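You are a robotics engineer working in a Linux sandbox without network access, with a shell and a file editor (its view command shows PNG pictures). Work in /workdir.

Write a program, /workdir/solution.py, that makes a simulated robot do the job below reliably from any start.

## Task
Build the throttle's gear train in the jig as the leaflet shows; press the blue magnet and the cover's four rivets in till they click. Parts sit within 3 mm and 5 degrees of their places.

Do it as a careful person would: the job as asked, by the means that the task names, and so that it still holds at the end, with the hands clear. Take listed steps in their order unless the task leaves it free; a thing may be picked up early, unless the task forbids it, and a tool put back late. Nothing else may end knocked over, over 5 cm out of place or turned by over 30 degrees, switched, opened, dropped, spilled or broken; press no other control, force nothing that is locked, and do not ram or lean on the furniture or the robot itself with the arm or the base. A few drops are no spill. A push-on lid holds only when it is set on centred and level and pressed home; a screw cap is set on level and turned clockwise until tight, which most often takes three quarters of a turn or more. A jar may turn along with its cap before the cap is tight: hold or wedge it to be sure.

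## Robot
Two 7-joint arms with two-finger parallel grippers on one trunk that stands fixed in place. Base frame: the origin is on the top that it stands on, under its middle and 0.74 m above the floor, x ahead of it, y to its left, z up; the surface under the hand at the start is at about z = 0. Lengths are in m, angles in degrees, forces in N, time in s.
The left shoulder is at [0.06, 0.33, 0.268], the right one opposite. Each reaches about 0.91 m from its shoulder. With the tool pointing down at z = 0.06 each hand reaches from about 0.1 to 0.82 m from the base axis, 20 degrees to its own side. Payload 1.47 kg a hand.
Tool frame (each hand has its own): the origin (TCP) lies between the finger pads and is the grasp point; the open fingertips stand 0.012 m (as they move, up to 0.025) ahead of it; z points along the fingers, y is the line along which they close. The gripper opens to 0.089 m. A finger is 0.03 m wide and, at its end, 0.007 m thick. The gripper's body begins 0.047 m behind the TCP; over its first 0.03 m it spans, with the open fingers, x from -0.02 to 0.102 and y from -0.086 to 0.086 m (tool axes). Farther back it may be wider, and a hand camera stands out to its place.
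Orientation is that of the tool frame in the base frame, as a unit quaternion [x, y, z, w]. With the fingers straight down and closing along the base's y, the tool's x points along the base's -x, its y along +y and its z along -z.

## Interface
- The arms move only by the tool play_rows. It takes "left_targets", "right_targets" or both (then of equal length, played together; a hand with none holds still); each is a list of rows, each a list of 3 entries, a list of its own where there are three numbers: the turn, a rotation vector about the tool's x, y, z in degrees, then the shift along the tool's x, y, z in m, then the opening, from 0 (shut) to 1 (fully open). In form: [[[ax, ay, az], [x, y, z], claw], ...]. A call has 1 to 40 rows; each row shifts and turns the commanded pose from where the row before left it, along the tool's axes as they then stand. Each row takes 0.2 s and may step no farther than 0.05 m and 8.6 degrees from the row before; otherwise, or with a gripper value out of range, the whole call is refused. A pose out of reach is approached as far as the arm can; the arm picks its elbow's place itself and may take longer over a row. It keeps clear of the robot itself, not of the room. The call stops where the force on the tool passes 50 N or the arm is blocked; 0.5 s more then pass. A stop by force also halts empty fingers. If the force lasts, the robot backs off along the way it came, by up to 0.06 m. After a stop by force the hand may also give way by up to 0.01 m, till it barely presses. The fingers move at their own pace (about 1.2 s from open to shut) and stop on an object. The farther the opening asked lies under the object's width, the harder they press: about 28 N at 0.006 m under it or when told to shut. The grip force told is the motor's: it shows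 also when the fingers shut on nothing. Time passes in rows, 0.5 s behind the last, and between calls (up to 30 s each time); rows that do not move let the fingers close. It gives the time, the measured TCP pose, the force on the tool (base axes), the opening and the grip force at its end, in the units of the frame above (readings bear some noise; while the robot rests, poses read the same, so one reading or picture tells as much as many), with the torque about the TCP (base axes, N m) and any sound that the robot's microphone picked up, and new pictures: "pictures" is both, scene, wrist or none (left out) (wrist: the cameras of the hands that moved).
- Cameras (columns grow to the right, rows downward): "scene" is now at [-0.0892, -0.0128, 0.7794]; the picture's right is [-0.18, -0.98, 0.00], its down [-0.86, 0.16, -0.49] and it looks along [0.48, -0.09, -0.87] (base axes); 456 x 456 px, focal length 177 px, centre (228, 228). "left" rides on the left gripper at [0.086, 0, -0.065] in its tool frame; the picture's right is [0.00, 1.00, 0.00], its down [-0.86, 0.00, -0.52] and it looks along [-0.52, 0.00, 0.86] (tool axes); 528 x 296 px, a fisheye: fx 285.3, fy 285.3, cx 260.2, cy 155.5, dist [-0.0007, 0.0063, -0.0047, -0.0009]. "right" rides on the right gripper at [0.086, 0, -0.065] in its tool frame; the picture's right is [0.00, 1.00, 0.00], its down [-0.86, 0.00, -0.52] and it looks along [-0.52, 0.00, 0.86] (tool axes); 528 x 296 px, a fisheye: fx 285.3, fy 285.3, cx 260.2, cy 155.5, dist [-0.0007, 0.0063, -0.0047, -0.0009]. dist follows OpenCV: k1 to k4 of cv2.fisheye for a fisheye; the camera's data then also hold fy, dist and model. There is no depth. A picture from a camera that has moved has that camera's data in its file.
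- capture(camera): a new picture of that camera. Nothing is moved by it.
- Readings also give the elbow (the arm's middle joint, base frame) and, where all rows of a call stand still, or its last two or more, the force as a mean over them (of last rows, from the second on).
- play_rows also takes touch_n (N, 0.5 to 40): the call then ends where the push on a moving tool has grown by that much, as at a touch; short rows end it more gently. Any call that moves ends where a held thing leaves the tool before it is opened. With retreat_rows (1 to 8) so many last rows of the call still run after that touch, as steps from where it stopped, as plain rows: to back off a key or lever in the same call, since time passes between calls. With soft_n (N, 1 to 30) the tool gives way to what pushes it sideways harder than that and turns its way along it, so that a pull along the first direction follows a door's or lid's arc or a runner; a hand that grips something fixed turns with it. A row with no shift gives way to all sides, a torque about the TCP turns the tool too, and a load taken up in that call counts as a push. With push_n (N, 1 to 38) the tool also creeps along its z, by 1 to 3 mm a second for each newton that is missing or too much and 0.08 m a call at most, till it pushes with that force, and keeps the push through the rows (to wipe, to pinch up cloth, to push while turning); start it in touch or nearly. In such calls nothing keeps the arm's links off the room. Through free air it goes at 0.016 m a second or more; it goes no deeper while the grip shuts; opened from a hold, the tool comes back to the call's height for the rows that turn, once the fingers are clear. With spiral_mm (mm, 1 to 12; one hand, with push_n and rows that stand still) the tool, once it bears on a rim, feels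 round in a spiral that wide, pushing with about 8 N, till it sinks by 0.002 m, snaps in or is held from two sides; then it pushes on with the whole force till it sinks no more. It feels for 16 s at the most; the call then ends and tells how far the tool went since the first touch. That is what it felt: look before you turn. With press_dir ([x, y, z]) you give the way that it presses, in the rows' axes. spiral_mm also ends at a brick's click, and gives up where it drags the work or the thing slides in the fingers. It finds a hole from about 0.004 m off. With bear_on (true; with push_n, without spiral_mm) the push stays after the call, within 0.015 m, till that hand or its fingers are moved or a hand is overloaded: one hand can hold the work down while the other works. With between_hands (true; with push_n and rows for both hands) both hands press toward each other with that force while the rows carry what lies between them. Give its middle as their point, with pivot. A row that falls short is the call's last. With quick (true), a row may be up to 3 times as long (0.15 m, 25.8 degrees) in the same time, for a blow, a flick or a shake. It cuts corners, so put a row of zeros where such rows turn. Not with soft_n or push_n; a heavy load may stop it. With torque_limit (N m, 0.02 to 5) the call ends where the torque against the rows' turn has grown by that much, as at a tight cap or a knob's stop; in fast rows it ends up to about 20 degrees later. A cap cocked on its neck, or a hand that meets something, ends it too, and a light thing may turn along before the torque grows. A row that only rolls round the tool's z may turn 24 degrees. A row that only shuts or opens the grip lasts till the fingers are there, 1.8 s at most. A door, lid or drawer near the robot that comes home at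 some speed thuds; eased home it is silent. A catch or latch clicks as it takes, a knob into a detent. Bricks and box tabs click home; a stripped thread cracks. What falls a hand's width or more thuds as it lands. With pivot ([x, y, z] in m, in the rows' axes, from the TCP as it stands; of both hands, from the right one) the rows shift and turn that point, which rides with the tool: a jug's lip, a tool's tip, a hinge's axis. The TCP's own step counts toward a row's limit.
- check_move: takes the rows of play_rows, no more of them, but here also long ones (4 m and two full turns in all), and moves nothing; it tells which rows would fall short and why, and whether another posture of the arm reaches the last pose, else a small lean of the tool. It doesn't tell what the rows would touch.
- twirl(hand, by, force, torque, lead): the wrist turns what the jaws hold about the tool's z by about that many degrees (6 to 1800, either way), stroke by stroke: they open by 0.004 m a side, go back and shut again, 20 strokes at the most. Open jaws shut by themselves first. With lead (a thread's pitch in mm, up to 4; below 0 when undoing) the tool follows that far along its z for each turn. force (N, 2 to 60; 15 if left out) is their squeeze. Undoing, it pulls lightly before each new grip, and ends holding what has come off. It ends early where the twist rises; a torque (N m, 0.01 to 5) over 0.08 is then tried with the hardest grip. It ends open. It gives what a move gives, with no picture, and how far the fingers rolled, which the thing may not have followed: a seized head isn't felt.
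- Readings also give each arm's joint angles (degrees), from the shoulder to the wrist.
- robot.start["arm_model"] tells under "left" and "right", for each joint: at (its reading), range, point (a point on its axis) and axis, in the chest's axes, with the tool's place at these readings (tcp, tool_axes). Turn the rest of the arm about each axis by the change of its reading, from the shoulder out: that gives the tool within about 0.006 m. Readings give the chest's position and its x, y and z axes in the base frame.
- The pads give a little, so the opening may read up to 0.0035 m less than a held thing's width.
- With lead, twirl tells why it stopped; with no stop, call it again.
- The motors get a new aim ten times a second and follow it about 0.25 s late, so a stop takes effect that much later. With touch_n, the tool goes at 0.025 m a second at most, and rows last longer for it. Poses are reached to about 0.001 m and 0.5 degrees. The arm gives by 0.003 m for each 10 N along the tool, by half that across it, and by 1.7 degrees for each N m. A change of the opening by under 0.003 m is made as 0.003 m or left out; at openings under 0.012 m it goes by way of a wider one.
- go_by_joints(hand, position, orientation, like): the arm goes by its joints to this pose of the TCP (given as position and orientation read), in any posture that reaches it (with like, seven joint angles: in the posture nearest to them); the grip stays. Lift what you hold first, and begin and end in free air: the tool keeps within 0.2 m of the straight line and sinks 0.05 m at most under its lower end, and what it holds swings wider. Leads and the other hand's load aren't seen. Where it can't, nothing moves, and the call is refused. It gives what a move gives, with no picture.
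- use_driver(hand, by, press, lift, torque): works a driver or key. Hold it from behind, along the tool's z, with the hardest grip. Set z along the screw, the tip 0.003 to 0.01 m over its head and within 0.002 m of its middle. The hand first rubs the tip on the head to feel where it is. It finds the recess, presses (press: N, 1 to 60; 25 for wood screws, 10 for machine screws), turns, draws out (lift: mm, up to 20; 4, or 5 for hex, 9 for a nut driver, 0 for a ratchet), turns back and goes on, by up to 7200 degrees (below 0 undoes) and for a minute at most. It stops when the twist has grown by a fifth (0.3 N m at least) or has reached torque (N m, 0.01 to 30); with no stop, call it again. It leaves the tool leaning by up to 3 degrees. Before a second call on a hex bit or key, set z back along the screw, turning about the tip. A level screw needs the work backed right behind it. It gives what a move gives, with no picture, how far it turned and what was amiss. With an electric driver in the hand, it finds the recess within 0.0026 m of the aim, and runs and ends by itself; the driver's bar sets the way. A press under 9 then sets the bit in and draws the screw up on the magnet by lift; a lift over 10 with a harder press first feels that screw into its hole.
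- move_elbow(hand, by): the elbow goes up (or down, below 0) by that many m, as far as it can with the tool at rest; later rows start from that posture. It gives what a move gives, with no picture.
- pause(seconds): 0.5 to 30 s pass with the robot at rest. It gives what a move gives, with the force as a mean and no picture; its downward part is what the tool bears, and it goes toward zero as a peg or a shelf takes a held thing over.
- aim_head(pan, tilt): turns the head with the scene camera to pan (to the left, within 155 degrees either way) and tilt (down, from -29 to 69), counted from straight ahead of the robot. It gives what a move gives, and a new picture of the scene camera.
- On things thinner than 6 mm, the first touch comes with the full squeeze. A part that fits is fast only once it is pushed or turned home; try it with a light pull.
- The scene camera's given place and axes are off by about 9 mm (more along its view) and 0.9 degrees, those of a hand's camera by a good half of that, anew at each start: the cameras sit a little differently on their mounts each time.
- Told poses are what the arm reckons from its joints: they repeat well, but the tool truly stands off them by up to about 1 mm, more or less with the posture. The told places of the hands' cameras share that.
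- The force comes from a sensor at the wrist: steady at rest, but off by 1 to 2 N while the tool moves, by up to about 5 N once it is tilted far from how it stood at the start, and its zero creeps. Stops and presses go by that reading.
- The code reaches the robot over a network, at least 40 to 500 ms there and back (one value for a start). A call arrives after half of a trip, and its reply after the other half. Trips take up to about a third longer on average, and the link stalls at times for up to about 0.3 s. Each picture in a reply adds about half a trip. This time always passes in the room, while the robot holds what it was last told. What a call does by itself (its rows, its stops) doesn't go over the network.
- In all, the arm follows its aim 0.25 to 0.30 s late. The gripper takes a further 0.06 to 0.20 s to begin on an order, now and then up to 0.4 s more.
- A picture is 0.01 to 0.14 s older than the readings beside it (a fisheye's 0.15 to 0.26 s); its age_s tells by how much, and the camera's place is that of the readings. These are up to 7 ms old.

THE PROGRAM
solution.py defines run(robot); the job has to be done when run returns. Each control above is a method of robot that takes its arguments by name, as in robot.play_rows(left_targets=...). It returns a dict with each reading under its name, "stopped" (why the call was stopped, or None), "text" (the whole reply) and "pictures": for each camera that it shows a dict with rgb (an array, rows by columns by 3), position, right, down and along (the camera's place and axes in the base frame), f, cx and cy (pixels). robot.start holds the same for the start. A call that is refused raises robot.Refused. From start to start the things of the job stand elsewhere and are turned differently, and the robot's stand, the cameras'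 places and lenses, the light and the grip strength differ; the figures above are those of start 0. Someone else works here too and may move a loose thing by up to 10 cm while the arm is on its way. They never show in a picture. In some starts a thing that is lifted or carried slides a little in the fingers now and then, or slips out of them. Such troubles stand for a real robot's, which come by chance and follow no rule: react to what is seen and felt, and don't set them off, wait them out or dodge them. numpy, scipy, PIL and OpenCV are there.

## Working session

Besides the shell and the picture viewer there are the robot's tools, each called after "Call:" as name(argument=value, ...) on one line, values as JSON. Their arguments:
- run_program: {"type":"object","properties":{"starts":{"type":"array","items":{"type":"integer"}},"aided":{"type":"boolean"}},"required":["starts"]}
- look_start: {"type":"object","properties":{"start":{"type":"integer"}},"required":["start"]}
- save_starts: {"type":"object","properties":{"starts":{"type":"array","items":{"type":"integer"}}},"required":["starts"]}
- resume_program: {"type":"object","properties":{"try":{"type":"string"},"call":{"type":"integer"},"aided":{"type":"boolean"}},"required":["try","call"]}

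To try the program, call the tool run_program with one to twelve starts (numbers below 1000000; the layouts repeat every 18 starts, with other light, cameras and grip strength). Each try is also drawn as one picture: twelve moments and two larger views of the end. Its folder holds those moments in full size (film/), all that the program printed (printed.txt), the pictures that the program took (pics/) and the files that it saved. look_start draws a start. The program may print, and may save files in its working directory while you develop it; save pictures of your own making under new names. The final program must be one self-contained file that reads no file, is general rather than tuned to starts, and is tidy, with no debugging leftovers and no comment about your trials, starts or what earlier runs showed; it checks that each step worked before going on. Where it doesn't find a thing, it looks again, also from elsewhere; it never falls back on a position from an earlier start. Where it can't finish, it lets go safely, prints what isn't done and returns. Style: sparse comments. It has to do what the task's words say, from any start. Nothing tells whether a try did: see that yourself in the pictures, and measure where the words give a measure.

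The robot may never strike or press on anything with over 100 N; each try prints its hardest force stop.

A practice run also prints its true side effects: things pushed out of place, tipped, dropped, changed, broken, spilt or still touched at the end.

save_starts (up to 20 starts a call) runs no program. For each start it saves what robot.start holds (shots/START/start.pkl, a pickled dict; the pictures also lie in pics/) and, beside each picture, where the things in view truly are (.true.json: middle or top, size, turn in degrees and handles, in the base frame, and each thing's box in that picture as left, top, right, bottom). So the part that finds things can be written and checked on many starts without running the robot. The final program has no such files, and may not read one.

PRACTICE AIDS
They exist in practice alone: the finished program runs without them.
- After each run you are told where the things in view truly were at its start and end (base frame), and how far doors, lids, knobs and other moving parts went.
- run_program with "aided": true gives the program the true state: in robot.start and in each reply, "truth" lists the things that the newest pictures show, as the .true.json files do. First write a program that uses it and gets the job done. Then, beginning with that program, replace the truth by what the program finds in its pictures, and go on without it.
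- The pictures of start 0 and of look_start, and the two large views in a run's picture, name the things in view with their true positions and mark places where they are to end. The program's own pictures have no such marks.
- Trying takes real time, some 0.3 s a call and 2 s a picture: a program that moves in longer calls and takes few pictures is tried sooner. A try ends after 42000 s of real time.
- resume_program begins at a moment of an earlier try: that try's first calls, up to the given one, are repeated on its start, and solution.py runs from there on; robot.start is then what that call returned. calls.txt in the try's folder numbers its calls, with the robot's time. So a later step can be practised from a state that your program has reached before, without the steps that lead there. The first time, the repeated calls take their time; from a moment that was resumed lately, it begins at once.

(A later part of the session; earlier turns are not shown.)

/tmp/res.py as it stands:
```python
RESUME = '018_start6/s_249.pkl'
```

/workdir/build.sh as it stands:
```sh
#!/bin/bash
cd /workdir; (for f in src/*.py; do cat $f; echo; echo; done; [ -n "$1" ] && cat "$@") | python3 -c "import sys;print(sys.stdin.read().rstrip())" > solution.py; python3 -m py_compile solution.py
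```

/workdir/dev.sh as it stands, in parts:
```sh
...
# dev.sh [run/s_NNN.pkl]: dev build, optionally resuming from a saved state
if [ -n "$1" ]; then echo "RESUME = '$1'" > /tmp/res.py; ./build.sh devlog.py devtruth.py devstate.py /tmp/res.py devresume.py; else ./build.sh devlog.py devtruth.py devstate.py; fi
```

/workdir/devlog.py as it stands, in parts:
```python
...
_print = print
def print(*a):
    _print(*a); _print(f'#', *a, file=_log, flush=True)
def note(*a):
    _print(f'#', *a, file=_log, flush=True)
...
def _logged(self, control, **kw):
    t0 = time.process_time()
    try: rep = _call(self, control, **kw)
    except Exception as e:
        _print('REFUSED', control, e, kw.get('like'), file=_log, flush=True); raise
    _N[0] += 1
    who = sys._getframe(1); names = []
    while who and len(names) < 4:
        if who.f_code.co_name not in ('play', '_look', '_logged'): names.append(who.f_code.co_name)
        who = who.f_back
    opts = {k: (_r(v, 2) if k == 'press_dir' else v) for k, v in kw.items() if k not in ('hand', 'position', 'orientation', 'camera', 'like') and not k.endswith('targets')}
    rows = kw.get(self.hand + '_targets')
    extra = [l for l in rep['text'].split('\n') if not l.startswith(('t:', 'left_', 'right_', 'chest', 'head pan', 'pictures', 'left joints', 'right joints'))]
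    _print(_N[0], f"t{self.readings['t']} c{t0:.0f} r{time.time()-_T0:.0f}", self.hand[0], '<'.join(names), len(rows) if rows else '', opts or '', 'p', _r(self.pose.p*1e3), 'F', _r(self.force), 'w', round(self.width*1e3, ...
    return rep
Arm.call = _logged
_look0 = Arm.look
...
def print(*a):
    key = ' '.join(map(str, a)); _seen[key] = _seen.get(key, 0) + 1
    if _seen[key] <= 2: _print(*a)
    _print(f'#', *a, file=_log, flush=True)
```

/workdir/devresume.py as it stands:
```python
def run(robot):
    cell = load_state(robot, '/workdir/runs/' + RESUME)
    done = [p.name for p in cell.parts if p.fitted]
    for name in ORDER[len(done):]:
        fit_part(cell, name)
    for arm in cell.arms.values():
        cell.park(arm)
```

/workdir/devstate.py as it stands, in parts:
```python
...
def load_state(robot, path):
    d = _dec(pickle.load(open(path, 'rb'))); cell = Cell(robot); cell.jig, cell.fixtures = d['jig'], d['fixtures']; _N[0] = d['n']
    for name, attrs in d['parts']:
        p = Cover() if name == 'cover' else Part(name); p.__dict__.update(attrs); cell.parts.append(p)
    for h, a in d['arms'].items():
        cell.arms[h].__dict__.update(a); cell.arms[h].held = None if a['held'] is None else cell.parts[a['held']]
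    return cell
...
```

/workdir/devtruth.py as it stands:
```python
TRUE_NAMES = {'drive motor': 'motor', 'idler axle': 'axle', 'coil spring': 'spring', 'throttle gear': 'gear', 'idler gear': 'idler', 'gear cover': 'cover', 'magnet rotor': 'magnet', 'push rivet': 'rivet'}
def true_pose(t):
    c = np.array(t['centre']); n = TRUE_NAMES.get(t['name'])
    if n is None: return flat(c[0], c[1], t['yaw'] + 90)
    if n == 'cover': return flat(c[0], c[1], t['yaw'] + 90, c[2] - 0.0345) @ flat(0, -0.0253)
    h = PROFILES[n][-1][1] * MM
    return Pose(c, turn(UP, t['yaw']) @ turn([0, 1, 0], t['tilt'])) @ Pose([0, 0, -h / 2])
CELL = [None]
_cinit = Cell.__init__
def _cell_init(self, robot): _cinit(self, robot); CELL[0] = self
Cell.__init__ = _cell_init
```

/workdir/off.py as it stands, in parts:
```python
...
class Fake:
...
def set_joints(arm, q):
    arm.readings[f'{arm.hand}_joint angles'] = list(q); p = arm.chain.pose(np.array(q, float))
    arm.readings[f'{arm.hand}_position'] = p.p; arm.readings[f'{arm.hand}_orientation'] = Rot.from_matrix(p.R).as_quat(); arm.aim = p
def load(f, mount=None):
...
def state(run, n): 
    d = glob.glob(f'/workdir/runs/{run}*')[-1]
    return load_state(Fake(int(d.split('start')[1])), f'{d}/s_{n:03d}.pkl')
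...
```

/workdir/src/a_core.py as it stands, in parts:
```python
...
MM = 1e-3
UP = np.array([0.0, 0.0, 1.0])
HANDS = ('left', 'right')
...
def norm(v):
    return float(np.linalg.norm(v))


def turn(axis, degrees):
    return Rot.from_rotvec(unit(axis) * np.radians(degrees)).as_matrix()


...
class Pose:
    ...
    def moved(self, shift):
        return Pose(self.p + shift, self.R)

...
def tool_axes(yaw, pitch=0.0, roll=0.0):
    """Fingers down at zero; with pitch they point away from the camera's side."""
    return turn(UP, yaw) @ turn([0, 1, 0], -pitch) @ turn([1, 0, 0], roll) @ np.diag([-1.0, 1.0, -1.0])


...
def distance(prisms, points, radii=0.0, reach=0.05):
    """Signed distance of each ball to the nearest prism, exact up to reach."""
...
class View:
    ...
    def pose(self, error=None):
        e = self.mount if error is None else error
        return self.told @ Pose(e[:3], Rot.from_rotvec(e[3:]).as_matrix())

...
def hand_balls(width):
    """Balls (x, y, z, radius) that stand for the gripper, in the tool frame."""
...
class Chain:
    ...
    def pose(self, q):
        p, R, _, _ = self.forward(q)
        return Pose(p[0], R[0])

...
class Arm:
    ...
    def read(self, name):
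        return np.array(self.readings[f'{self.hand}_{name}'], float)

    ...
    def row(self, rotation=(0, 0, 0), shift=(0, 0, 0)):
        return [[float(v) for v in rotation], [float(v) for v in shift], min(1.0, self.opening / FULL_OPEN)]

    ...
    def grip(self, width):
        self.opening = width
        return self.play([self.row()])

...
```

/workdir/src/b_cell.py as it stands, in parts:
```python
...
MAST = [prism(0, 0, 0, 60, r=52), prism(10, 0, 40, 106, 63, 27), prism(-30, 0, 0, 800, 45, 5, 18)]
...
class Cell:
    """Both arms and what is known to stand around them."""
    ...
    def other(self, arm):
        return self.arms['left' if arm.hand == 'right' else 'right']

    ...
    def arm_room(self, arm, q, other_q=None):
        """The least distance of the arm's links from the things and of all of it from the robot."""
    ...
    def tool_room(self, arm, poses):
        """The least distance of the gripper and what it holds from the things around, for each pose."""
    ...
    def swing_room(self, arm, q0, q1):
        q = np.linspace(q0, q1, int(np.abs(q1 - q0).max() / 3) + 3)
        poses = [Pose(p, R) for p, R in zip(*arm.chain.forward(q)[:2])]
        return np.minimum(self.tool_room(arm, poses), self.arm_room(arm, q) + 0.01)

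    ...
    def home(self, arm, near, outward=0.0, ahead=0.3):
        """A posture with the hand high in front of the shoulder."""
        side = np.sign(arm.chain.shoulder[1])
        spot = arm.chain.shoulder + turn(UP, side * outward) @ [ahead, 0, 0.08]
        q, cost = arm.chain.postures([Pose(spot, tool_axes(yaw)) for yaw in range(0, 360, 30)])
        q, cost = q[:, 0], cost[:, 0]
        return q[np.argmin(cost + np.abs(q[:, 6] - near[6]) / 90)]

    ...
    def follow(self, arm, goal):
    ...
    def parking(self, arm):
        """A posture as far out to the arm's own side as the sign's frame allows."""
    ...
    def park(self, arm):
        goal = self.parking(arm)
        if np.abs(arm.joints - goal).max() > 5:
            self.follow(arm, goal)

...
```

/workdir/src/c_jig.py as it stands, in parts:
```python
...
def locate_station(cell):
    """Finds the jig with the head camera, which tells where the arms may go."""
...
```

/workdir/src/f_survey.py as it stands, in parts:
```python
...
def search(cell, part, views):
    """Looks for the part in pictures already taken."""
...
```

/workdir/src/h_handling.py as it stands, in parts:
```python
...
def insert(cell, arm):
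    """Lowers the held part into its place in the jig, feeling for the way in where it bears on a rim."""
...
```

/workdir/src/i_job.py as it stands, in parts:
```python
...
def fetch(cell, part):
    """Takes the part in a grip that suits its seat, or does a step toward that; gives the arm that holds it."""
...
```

```bash
cd /workdir && python3 - <<'E'
s=open('devlog.py').read()
s=s.replace("    return rep\nArm.call","    if control == 'go_by_joints' and np.abs(self.joints - kw['like']).max() > 8: note('OTHER POSTURE', np.round(kw['like']), np.round(self.joints))\n    return rep\nArm.call")
s=s.replace("if not l.startswith(('t:',","if not l.startswith(('stops so far', 't:',")
s=s.replace("' | '.join(extra)","' | '.join(extra).replace('the force on the tool changed by as much as was asked; the commanded pose now lies on the row\\'s line, as far along as the tool got', 'TOUCH')")
open('devlog.py','w').write(s)
E
cat > devone.py <<'E'
def run(robot):
    cell = load_state(robot, '/workdir/runs/' + RESUME)
    part = cell.part('rivet')
    try:
        arm = fetch(cell, part)
        insert(cell, arm)
    except Trouble as t: print(t)
E
echo "RESUME = '024_start0/s_232.pkl'" > /tmp/res.py; ./build.sh devlog.py devtruth.py devstate.py /tmp/res.py devone.py
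```

```text
(no output)
```

Call:
resume_program(try="024_start0", call=232, aided=true)

```text
start 0: the program ran to its end; ended at 453 s after 13 calls; force stops 1, the hardest at 50 N; side effects: gear cover is still touched; gear rivet3 is still touched; picture: runs/025_start0/film.png
truly, at the start (base frame, m): drive motor middle [0.489, -0.106, 0.032], turned -82.0 degrees; idler axle middle [0.4, 0.295, 0.029], turned -90.0 degrees; coil spring middle [0.324, 0.11, 0.006], turned -151.0 degrees; throttle gear middle [0.245, 0.247, 0.008], turned 172.0 degrees; idler gear middle [0.444, 0.235, 0.014], turned 157.0 degrees; gear cover middle [0.434, -0.424, 0.035], turned 62.0 degrees; magnet rotor middle [0.273, 0.084, 0.007], turned 11.0 degrees; push rivet middle [0.182, 0.087, 0.007], turned 28.0 degrees; push rivet middle [0.456, 0.09, 0.007], turned 145.0 degrees; push rivet middle [0.336, -0.191, 0.007], turned -77.0 degrees; push rivet middle [0.461, -0.224, 0.007], turned -100.0 degrees; gear train leaflet middle [0.657, -0.057, 0.133], turned -86.0 degrees
truly, at the end (base frame, m): drive motor middle [0.36, 0.009, 0.074], turned -49.0 degrees; idler axle middle [0.36, -0.017, 0.095], turned 136.0 degrees; coil spring middle [0.359, -0.052, 0.084], turned -87.0 degrees; throttle gear middle [0.36, -0.053, 0.098], turned 169.0 degrees; idler gear middle [0.36, -0.016, 0.1], turned 75.0 degrees; gear cover middle [0.36, -0.027, 0.113], turned -90.0 degrees; magnet rotor middle [0.36, -0.053, 0.113], turned 13.0 degrees; push rivet middle [0.182, 0.087, 0.007], turned 28.0 degrees; push rivet middle [0.456, 0.09, 0.007], turned 145.0 degrees; push rivet middle [0.298, -0.172, 0.068], turned 39.0 degrees; push rivet middle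 [0.461, -0.224, 0.007], turned -100.0 degrees; gear train leaflet middle [0.657, -0.057, 0.133], turned -86.0 degrees
the arm did not get there
```

```bash
cd /workdir && tail -4 runs/025_start0/log.txt | cut -c1-300; cat > t16.py <<'E'
from off import *
import re
cell=state('024_start0',246); arm=cell.arms['right']; part=arm.held
set_joints(cell.arms['left'], cell.parking(cell.arms['left']))
arm.readings['right_gripper_width']=0.014
l=[l for l in open('runs/025_start0/log.txt') if 'OTHER' in l][0]
g=np.array([float(x) for x in re.findall(r'-?\d+\.?\d*',l)][:7])
q0=np.array([28,-13,2,160,1,33,106.])
print((cell.swing_room(arm,q0,g)/MM).round())
for q in np.linspace(q0,g,6):
    p=arm.chain.pose(q); print(q.round(), p.p/MM, p.axis, p.R[:,0], cell.tool_room(arm,[p])/MM, cell.arm_room(arm,q[None])/MM)
E
python3 t16.py
```

```text
244 t448.9 c4 r310 r line<lift<take<fetch 5  p [331.4, -173.7, 73.4] F [0.0, -0.2, 0.1] w 14.0 g 17.0  
245 t453.1 c5 r315 r swing_to<follow<travel<carry   p [295.8, -174.4, 96.0] F [1.0, -1.1, 1.5] w 14.0 g 17.0 J[ 43   5  -7 135  -2  74  -5] stopped (right hand): the force on the tool passed its limit at 50 N (the readings are from after the stop); the commanded pose is now the measured one
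# OTHER POSTURE [ 46. -33.  45. 172. -95.  61. -28.] [ 43.   5.  -7. 135.  -2.  74.  -5.]
# the arm did not get there
[20. 20. 20. 20. 20. 20. 20. 20. 20. 20. 20. 20. 20. 20. 20. 20. 20. 20. 20. 20. 20. 20. 20. 20. 20. 20. 20. 20. 20. 20. 20. 20. 20. 20. 20. 20. 20. 20. 20.
 20. 20. 20. 20. 20. 20. 20. 20.]
[ 28. -13.   2. 160.   1.  33. 106.] [ 331.14 -174.06   73.47] [-0.  0. -1.] [ 0.23 -0.97 -0.  ] [20.] [50.]
[ 32. -17.  11. 162. -18.  39.  79.] [ 298.7  -170.36   77.36] [ 0.13 -0.22 -0.97] [ 0.91 -0.37  0.2 ] [20.] [50.]
[ 35. -21.  19. 165. -37.  44.  52.] [ 293.36 -172.59   93.76] [ 0.4  -0.35 -0.85] [0.83 0.53 0.17] [20.] [50.]
[ 39. -25.  28. 167. -57.  50.  26.] [ 305.1  -159.09  128.17] [ 0.71 -0.31 -0.63] [ 0.22  0.95 -0.22] [20.] [44.07]
[ 42. -29.  36. 170. -76.  55.  -1.] [ 310.86 -118.6   179.56] [ 0.94 -0.09 -0.33] [-0.2   0.64 -0.75] [20.] [26.45]
[ 46. -33.  45. 172. -95.  61. -28.] [285.41 -56.05 238.4 ] [ 0.97  0.26 -0.  ] [-0.   -0.01 -1.  ] [20.] [12.96]
```

```bash
cd /workdir && cat runs/02[2-4]_*/log.txt | grep -o "out of reach.*" | sed 's/[0-9]\+/N/g' | sort | uniq -c | sort -rn | head; cat runs/02[2-4]_*/log.txt | grep -o "REFUSED[^[]*" | sort | uniq -c; grep -H "out of reach, app" runs/02[2-4]_*/log.txt | cut -c6-130 | awk -F: '{c[$1]++} c[$1]<=2' | head -30; ls runs/024_start11/ | grep -v pkl
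```

```text
     10 out of reach, approached as far as the arm can: row N (row N: the arm would meet the robot's body; short by N.N m and N.N degrees)
      3 out of reach
     43 REFUSED go_by_joints it found no way there; nothing moved 
024_start11/log.txt:135 t235.8 c30 r232 l line<settle<take<fetch 1  p [168.0, 317.9, 77.8] F [0.0, -0.1, 0.5] w 30.9 g 0.1  l
024_start11/log.txt:136 t236.7 c30 r232 l line<settle<take<fetch 1  p [167.9, 317.9, 77.9] F [0.0, -0.1, 0.5] w 30.9 g 0.0  l
calls.txt
film
film.png
log.txt
pics
printed.txt
solution.py
```

View /workdir/runs/024_start11/film/11_316s.png

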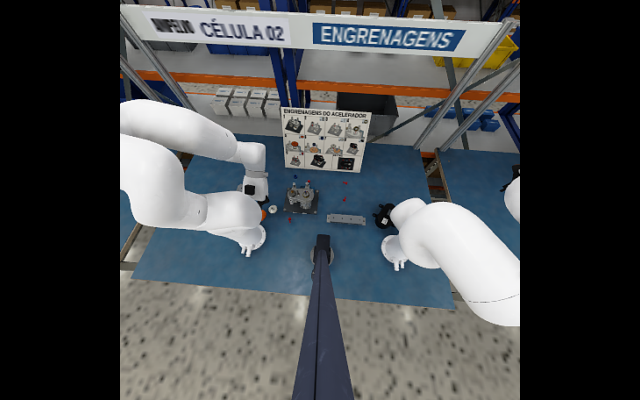

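```bash
cd /workdir && cat > devone.py <<'E'
def run(robot):
    cell = Cell(robot); locate_station(cell)
    out = []
    def rows_to(arm, poses):
        cur, rows = arm.aim, []
        for g in poses:
            rows.append(arm.row(np.degrees(Rot.from_matrix(cur.R.T @ g.R).as_rotvec()), (g.p - cur.p) @ cur.R)); cur = g
        return rows
    for hand in HANDS:
        arm = cell.arms[hand]; cell.park(cell.other(arm)); cell.follow(arm, cell.home(arm, np.zeros(7)))
        for width in (0.02,):
            arm.grip(width)
            targets = {'own': arm.chain.shoulder, 'mast': np.zeros(3), 'other': cell.other(arm).chain.shoulder}
            for name, c in targets.items():
                for az in ((0, -50) if name != 'mast' else (0, 50)):
                    az *= np.sign(arm.chain.shoulder[1]) * (-1 if name == 'other' else 1)
                    d = turn(UP, az)[:, 0]
                    for z in (0.03, 0.08, 0.14):
                        for yaw, pitch in ((0, 0), (0, 30), (0, 50), (90, 0), (180, -30)):
                            R = tool_axes(az + yaw, pitch)
                            far = Pose(c * [1, 1, 0] + d * 0.3 + UP * z, R); near = far.moved(-d * 0.26)
                            rep = robot.check_move(**{f'{hand}_targets': rows_to(arm, [far.moved(UP * 0.1), far, near])})
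                            out.append((hand, name, az, z, yaw, pitch, rep['text'], {k: v for k, v in rep.items() if k not in ('text', 'truth', 'pictures')}))
    pickle.dump(out, open('oracle.pkl', 'wb'))
    _print(out[0][6][:600]); _print(out[7][6][:600])
E
./build.sh devlog.py devtruth.py devstate.py devone.py
```

```text
(no output)
```

Call:
run_program(starts=[6], aided=true)

```text
start 6: the program ran to its end; ended at 56 s after 187 calls; force stops 0; side effects: none; picture: runs/026_start6/film.png
truly, at the start (base frame, m): drive motor middle [0.304, 0.415, 0.032], turned 172.0 degrees; idler axle middle [0.4, 0.345, 0.029], turned -90.0 degrees; coil spring middle [0.321, 0.266, 0.006], turned -63.0 degrees; throttle gear middle [0.231, 0.226, 0.008], turned 176.0 degrees; idler gear middle [0.184, 0.094, 0.014], turned -130.0 degrees; gear cover middle [0.397, -0.183, 0.035], turned -70.0 degrees; magnet rotor middle [0.35, 0.127, 0.007], turned -92.0 degrees; push rivet middle [0.389, 0.177, 0.007], turned 165.0 degrees; push rivet middle [0.24, -0.348, 0.007], turned -145.0 degrees; push rivet middle [0.246, 0.027, 0.007], turned 30.0 degrees; push rivet middle [0.328, -0.296, 0.007], turned -129.0 degrees; gear train leaflet middle [0.641, 0.115, 0.133], turned -101.0 degrees
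truly, at the end (base frame, m): drive motor middle [0.304, 0.415, 0.032], turned 172.0 degrees; idler axle middle [0.4, 0.345, 0.029], turned -90.0 degrees; coil spring middle [0.321, 0.266, 0.006], turned -63.0 degrees; throttle gear middle [0.231, 0.226, 0.008], turned 176.0 degrees; idler gear middle [0.184, 0.094, 0.014], turned -130.0 degrees; gear cover middle [0.397, -0.183, 0.035], turned -70.0 degrees; magnet rotor middle [0.35, 0.127, 0.007], turned -92.0 degrees; push rivet middle [0.389, 0.177, 0.007], turned 165.0 degrees; push rivet middle [0.24, -0.348, 0.007], turned -145.0 degrees; push rivet middle [0.246, 0.027, 0.007], turned 30.0 degrees; push rivet middle [0.328, -0.296, 0.007], turned -129.0 degrees
left hand would fall short: row 3 (row 3: the arm would meet the robot's body; short by 0.156 m and 0.0 degrees; no clear posture reaches the last pose from here)
left hand would fall short: row 1, 2, 3 (row 1: joint 4 at its end (1 is at the shoulder); short by 0.031 m and 32.0 degrees; no clear posture reaches the last pose from here)
```

```bash
cd /workdir && cat > t17.py <<'E'
from off import *
import re
out=pickle.load(open('runs/026_start6/oracle.pkl','rb'))
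print(out[0][7])
cell=Cell(Fake(6)); balls=hand_balls(0.02)
for hand,name,az,z,yaw,pitch,text,_ in out:
    arm=cell.arms[hand]
    if not re.search(r'short: row 3 ',text): continue
    why=re.search(r'row 3: (.*?);',text).group(1); short=float(re.search(r'short by ([\d.]+) m',text).group(1))
    c={'own': arm.chain.shoulder, 'mast': np.zeros(3), 'other': cell.other(arm).chain.shoulder}[name]*[1,1,0]
    d=turn(UP,az)[:,0]; pose=Pose(c+d*(0.04+short)+UP*z, tool_axes(az+yaw,pitch))
    P=pose@balls[:,:3]; r=np.linalg.norm((P-c)[:,:2],axis=1)-balls[:,3]; k=r.argmin()
    dm=distance(MAST,P,balls[:,3],0.2).min()
    print(hand[0],name,int(az),z,yaw,pitch,why[-22:],f'tcp r {40+short*1e3:.0f} nearest r {r[k]*1e3:.0f} z {P[k,2]*1e3:.0f} ball z {balls[k,2]*1e3:.0f}', f'mast {dm*1e3:.0f}' if name=='mast' else '', re.search(r'and ([\d.]+) deg',text).group(1))
E
python3 t17.py | awk 'NR==1 || /^l/' | cut -c1-130
```

```text
{'stopped': None, 'left hand would fall short': "row 3 (row 3: the arm would meet the robot's body; short by 0.156 m and 0.0 degre
l own 0 0.03 0 0  meet the robot's body tcp r 196 nearest r 83 z 110 ball z -80  0.0
l own 0 0.03 0 30  meet the robot's body tcp r 243 nearest r 68 z 257 ball z -262  0.0
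l own 0 0.03 90 0 (1 is at the shoulder) tcp r 179 nearest r 115 z 77 ball z -47  0.0
l own 0 0.03 180 -30  meet the robot's body tcp r 243 nearest r 68 z 257 ball z -262  0.0
l own 0 0.08 0 0  meet the robot's body tcp r 181 nearest r 68 z 160 ball z -80  0.0
l own 0 0.08 0 30  meet the robot's body tcp r 235 nearest r 60 z 307 ball z -262  0.0
l own 0 0.08 90 0 (1 is at the shoulder) tcp r 154 nearest r 90 z 127 ball z -47  0.0
l own 0 0.08 180 -30  meet the robot's body tcp r 235 nearest r 60 z 307 ball z -262  0.0
l own 0 0.14 0 0  meet the robot's body tcp r 169 nearest r 56 z 220 ball z -80  0.0
l own 0 0.14 0 30 (1 is at the shoulder) tcp r 277 nearest r 102 z 367 ball z -262  0.0
l own 0 0.14 90 0  meet the robot's body tcp r 131 nearest r 67 z 187 ball z -47  0.0
l own 0 0.14 180 -30 (1 is at the shoulder) tcp r 277 nearest r 102 z 367 ball z -262  0.0
l own -50 0.03 0 0  meet the robot's body tcp r 211 nearest r 98 z 110 ball z -80  0.0
l own -50 0.03 90 0 (1 is at the shoulder) tcp r 179 nearest r 115 z 77 ball z -47  0.0
l own -50 0.03 180 -30  meet the robot's body tcp r 243 nearest r 68 z 257 ball z -262  0.0
l own -50 0.08 0 0  meet the robot's body tcp r 192 nearest r 79 z 160 ball z -80  0.0
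l own -50 0.08 90 0 (1 is at the shoulder) tcp r 154 nearest r 90 z 245 ball z -165  0.0
l own -50 0.08 180 -30  meet the robot's body tcp r 235 nearest r 60 z 307 ball z -262  0.0
l own -50 0.14 0 0  meet the robot's body tcp r 170 nearest r 57 z 220 ball z -80  0.0
l own -50 0.14 90 0  meet the robot's body tcp r 131 nearest r 67 z 305 ball z -165  0.0
l own -50 0.14 180 -30 (1 is at the shoulder) tcp r 277 nearest r 102 z 367 ball z -262  0.0
l mast 0 0.03 0 0  meet the robot's body tcp r 123 nearest r 11 z 110 ball z -80 mast -23 0.0
l mast 0 0.03 0 30  meet the robot's body tcp r 186 nearest r 11 z 257 ball z -262 mast -22 0.0
l mast 0 0.03 0 50  meet the robot's body tcp r 231 nearest r -14 z 198 ball z -262 mast -47 0.0
l mast 0 0.03 90 0  meet the robot's body tcp r 94 nearest r 30 z 77 ball z -47 mast -35 0.0
l mast 0 0.03 180 -30  meet the robot's body tcp r 148 nearest r -27 z 257 ball z -262 mast -60 0.0
l mast 0 0.08 0 0  meet the robot's body tcp r 110 nearest r -1 z 160 ball z -80 mast -28 0.0
l mast 0 0.08 0 30  meet the robot's body tcp r 159 nearest r -16 z 307 ball z -262 mast -49 0.0
l mast 0 0.08 0 50  meet the robot's body tcp r 217 nearest r -28 z 248 ball z -262 mast -61 0.0
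l mast 0 0.08 90 0  meet the robot's body tcp r 75 nearest r 11 z 245 ball z -165 mast -22 0.0
l mast 0 0.08 180 -30  meet the robot's body tcp r 137 nearest r -38 z 307 ball z -262 mast -67 0.0
l mast 0 0.14 0 0  meet the robot's body tcp r 94 nearest r -4 z 206 ball z -66 mast -28 0.0
l mast 0 0.14 0 30  meet the robot's body tcp r 140 nearest r -35 z 367 ball z -262 mast -67 0.0
l mast 0 0.14 0 50  meet the robot's body tcp r 200 nearest r -43 z 308 ball z -262 mast -67 0.0
l mast 0 0.14 90 0  meet the robot's body tcp r 59 nearest r -5 z 305 ball z -165 mast -37 0.0
l mast 0 0.14 180 -30  meet the robot's body tcp r 125 nearest r -38 z 367 ball z -262 mast -67 0.0
l mast 50 0.03 0 30  meet the robot's body tcp r 188 nearest r 13 z 257 ball z -262 mast -18 0.0
l mast 50 0.03 0 50  meet the robot's body tcp r 236 nearest r -9 z 198 ball z -262 mast -39 0.0
l mast 50 0.03 180 -30  meet the robot's body tcp r 152 nearest r -23 z 257 ball z -262 mast -51 0.0
l mast 50 0.08 0 0  meet the robot's body tcp r 117 nearest r 5 z 160 ball z -80 mast -25 0.0
l mast 50 0.08 0 30  meet the robot's body tcp r 167 nearest r -8 z 307 ball z -262 mast -38 0.0
l mast 50 0.08 0 50  meet the robot's body tcp r 221 nearest r -24 z 248 ball z -262 mast -51 0.0
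l mast 50 0.08 90 0  meet the robot's body tcp r 78 nearest r 14 z 127 ball z -47 mast -15 0.0
l mast 50 0.08 180 -30  meet the robot's body tcp r 135 nearest r -40 z 307 ball z -262 mast -64 0.0
l mast 50 0.14 0 0  meet the robot's body tcp r 101 nearest r -5 z 220 ball z -80 mast -33 0.0
l mast 50 0.14 0 30  meet the robot's body tcp r 147 nearest r -28 z 367 ball z -262 mast -55 0.0
l mast 50 0.14 0 50  meet the robot's body tcp r 202 nearest r -43 z 308 ball z -262 mast -66 0.0
l mast 50 0.14 90 0  meet the robot's body tcp r 64 nearest r 0 z 305 ball z -165 mast -26 0.0
l mast 50 0.14 180 -30  meet the robot's body tcp r 116 nearest r -43 z 344 ball z -235 mast -66 0.0
l other 0 0.03 0 30 uld meet the other arm tcp r 288 nearest r 113 z 257 ball z -262  0.0
l other 0 0.03 180 -30 uld meet the other arm tcp r 288 nearest r 113 z 257 ball z -262  0.0
l other 0 0.08 0 30 uld meet the other arm tcp r 285 nearest r 110 z 307 ball z -262  0.0
l other 0 0.08 180 -30 uld meet the other arm tcp r 284 nearest r 109 z 307 ball z -262  0.0
l other 0 0.14 0 30 uld meet the other arm tcp r 265 nearest r 90 z 367 ball z -262  0.0
l other 0 0.14 180 -30 uld meet the other arm tcp r 263 nearest r 88 z 367 ball z -262  0.0
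l other 50 0.03 0 0 uld meet the other arm tcp r 182 nearest r 69 z 110 ball z -80  0.0
l other 50 0.03 90 0 uld meet the other arm tcp r 182 nearest r 118 z 195 ball z -165  0.0
l other 50 0.08 0 0 uld meet the other arm tcp r 184 nearest r 71 z 160 ball z -80  0.0
l other 50 0.08 90 0 uld meet the other arm tcp r 184 nearest r 120 z 127 ball z -47  0.0
l other 50 0.14 0 0 uld meet the other arm tcp r 223 nearest r 110 z 220 ball z -80  0.0
l other 50 0.14 0 30 uld meet the other arm tcp r 300 nearest r 125 z 367 ball z -262  0.0
l other 50 0.14 90 0 uld meet the other arm tcp r 200 nearest r 136 z 187 ball z -47  0.0
l other 50 0.14 180 -30 uld meet the other arm tcp r 300 nearest r 125 z 367 ball z -262  0.0
```

```bash
cd /workdir && ls && wc -l src/*.py && cat build.sh dev.sh
```

```text
__pycache__
base.py
build.sh
cam.py
dev.sh
devlog.py
devone.py
devresume.py
devstate.py
devtruth.py
ed.py
ex1.py
ex2.py
ex3.py
ex4.py
ex5.py
ex6.py
ex7.py
ex8.py
kin.py
lg.sh
mont.py
off.py
pics
runs
shots
sm.py
solution.py
src
start0
t1.py
t10.py
t11.py
t12.py
t13.py
t14.py
t15.py
t16.py
t17.py
t2.py
t3.py
t4.py
t5.py
t6.py
t7.py
t8.py
t9.py
tr.py
v
  441 src/a_core.py
  256 src/b_cell.py
  157 src/c_jig.py
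  131 src/d_parts.py
  195 src/e_vision.py
  158 src/f_survey.py
  161 src/g_grips.py
  302 src/h_handling.py
  105 src/i_job.py
 1906 total
#!/bin/bash
cd /workdir; (for f in src/*.py; do cat $f; echo; echo; done; [ -n "$1" ] && cat "$@") | python3 -c "import sys;print(sys.stdin.read().rstrip())" > solution.py; python3 -m py_compile solution.py
#!/bin/bash
# dev.sh [run/s_NNN.pkl]: dev build, optionally resuming from a saved state
if [ -n "$1" ]; then echo "RESUME = '$1'" > /tmp/res.py; ./build.sh devlog.py devtruth.py devstate.py /tmp/res.py devresume.py; else ./build.sh devlog.py devtruth.py devstate.py; fi
```

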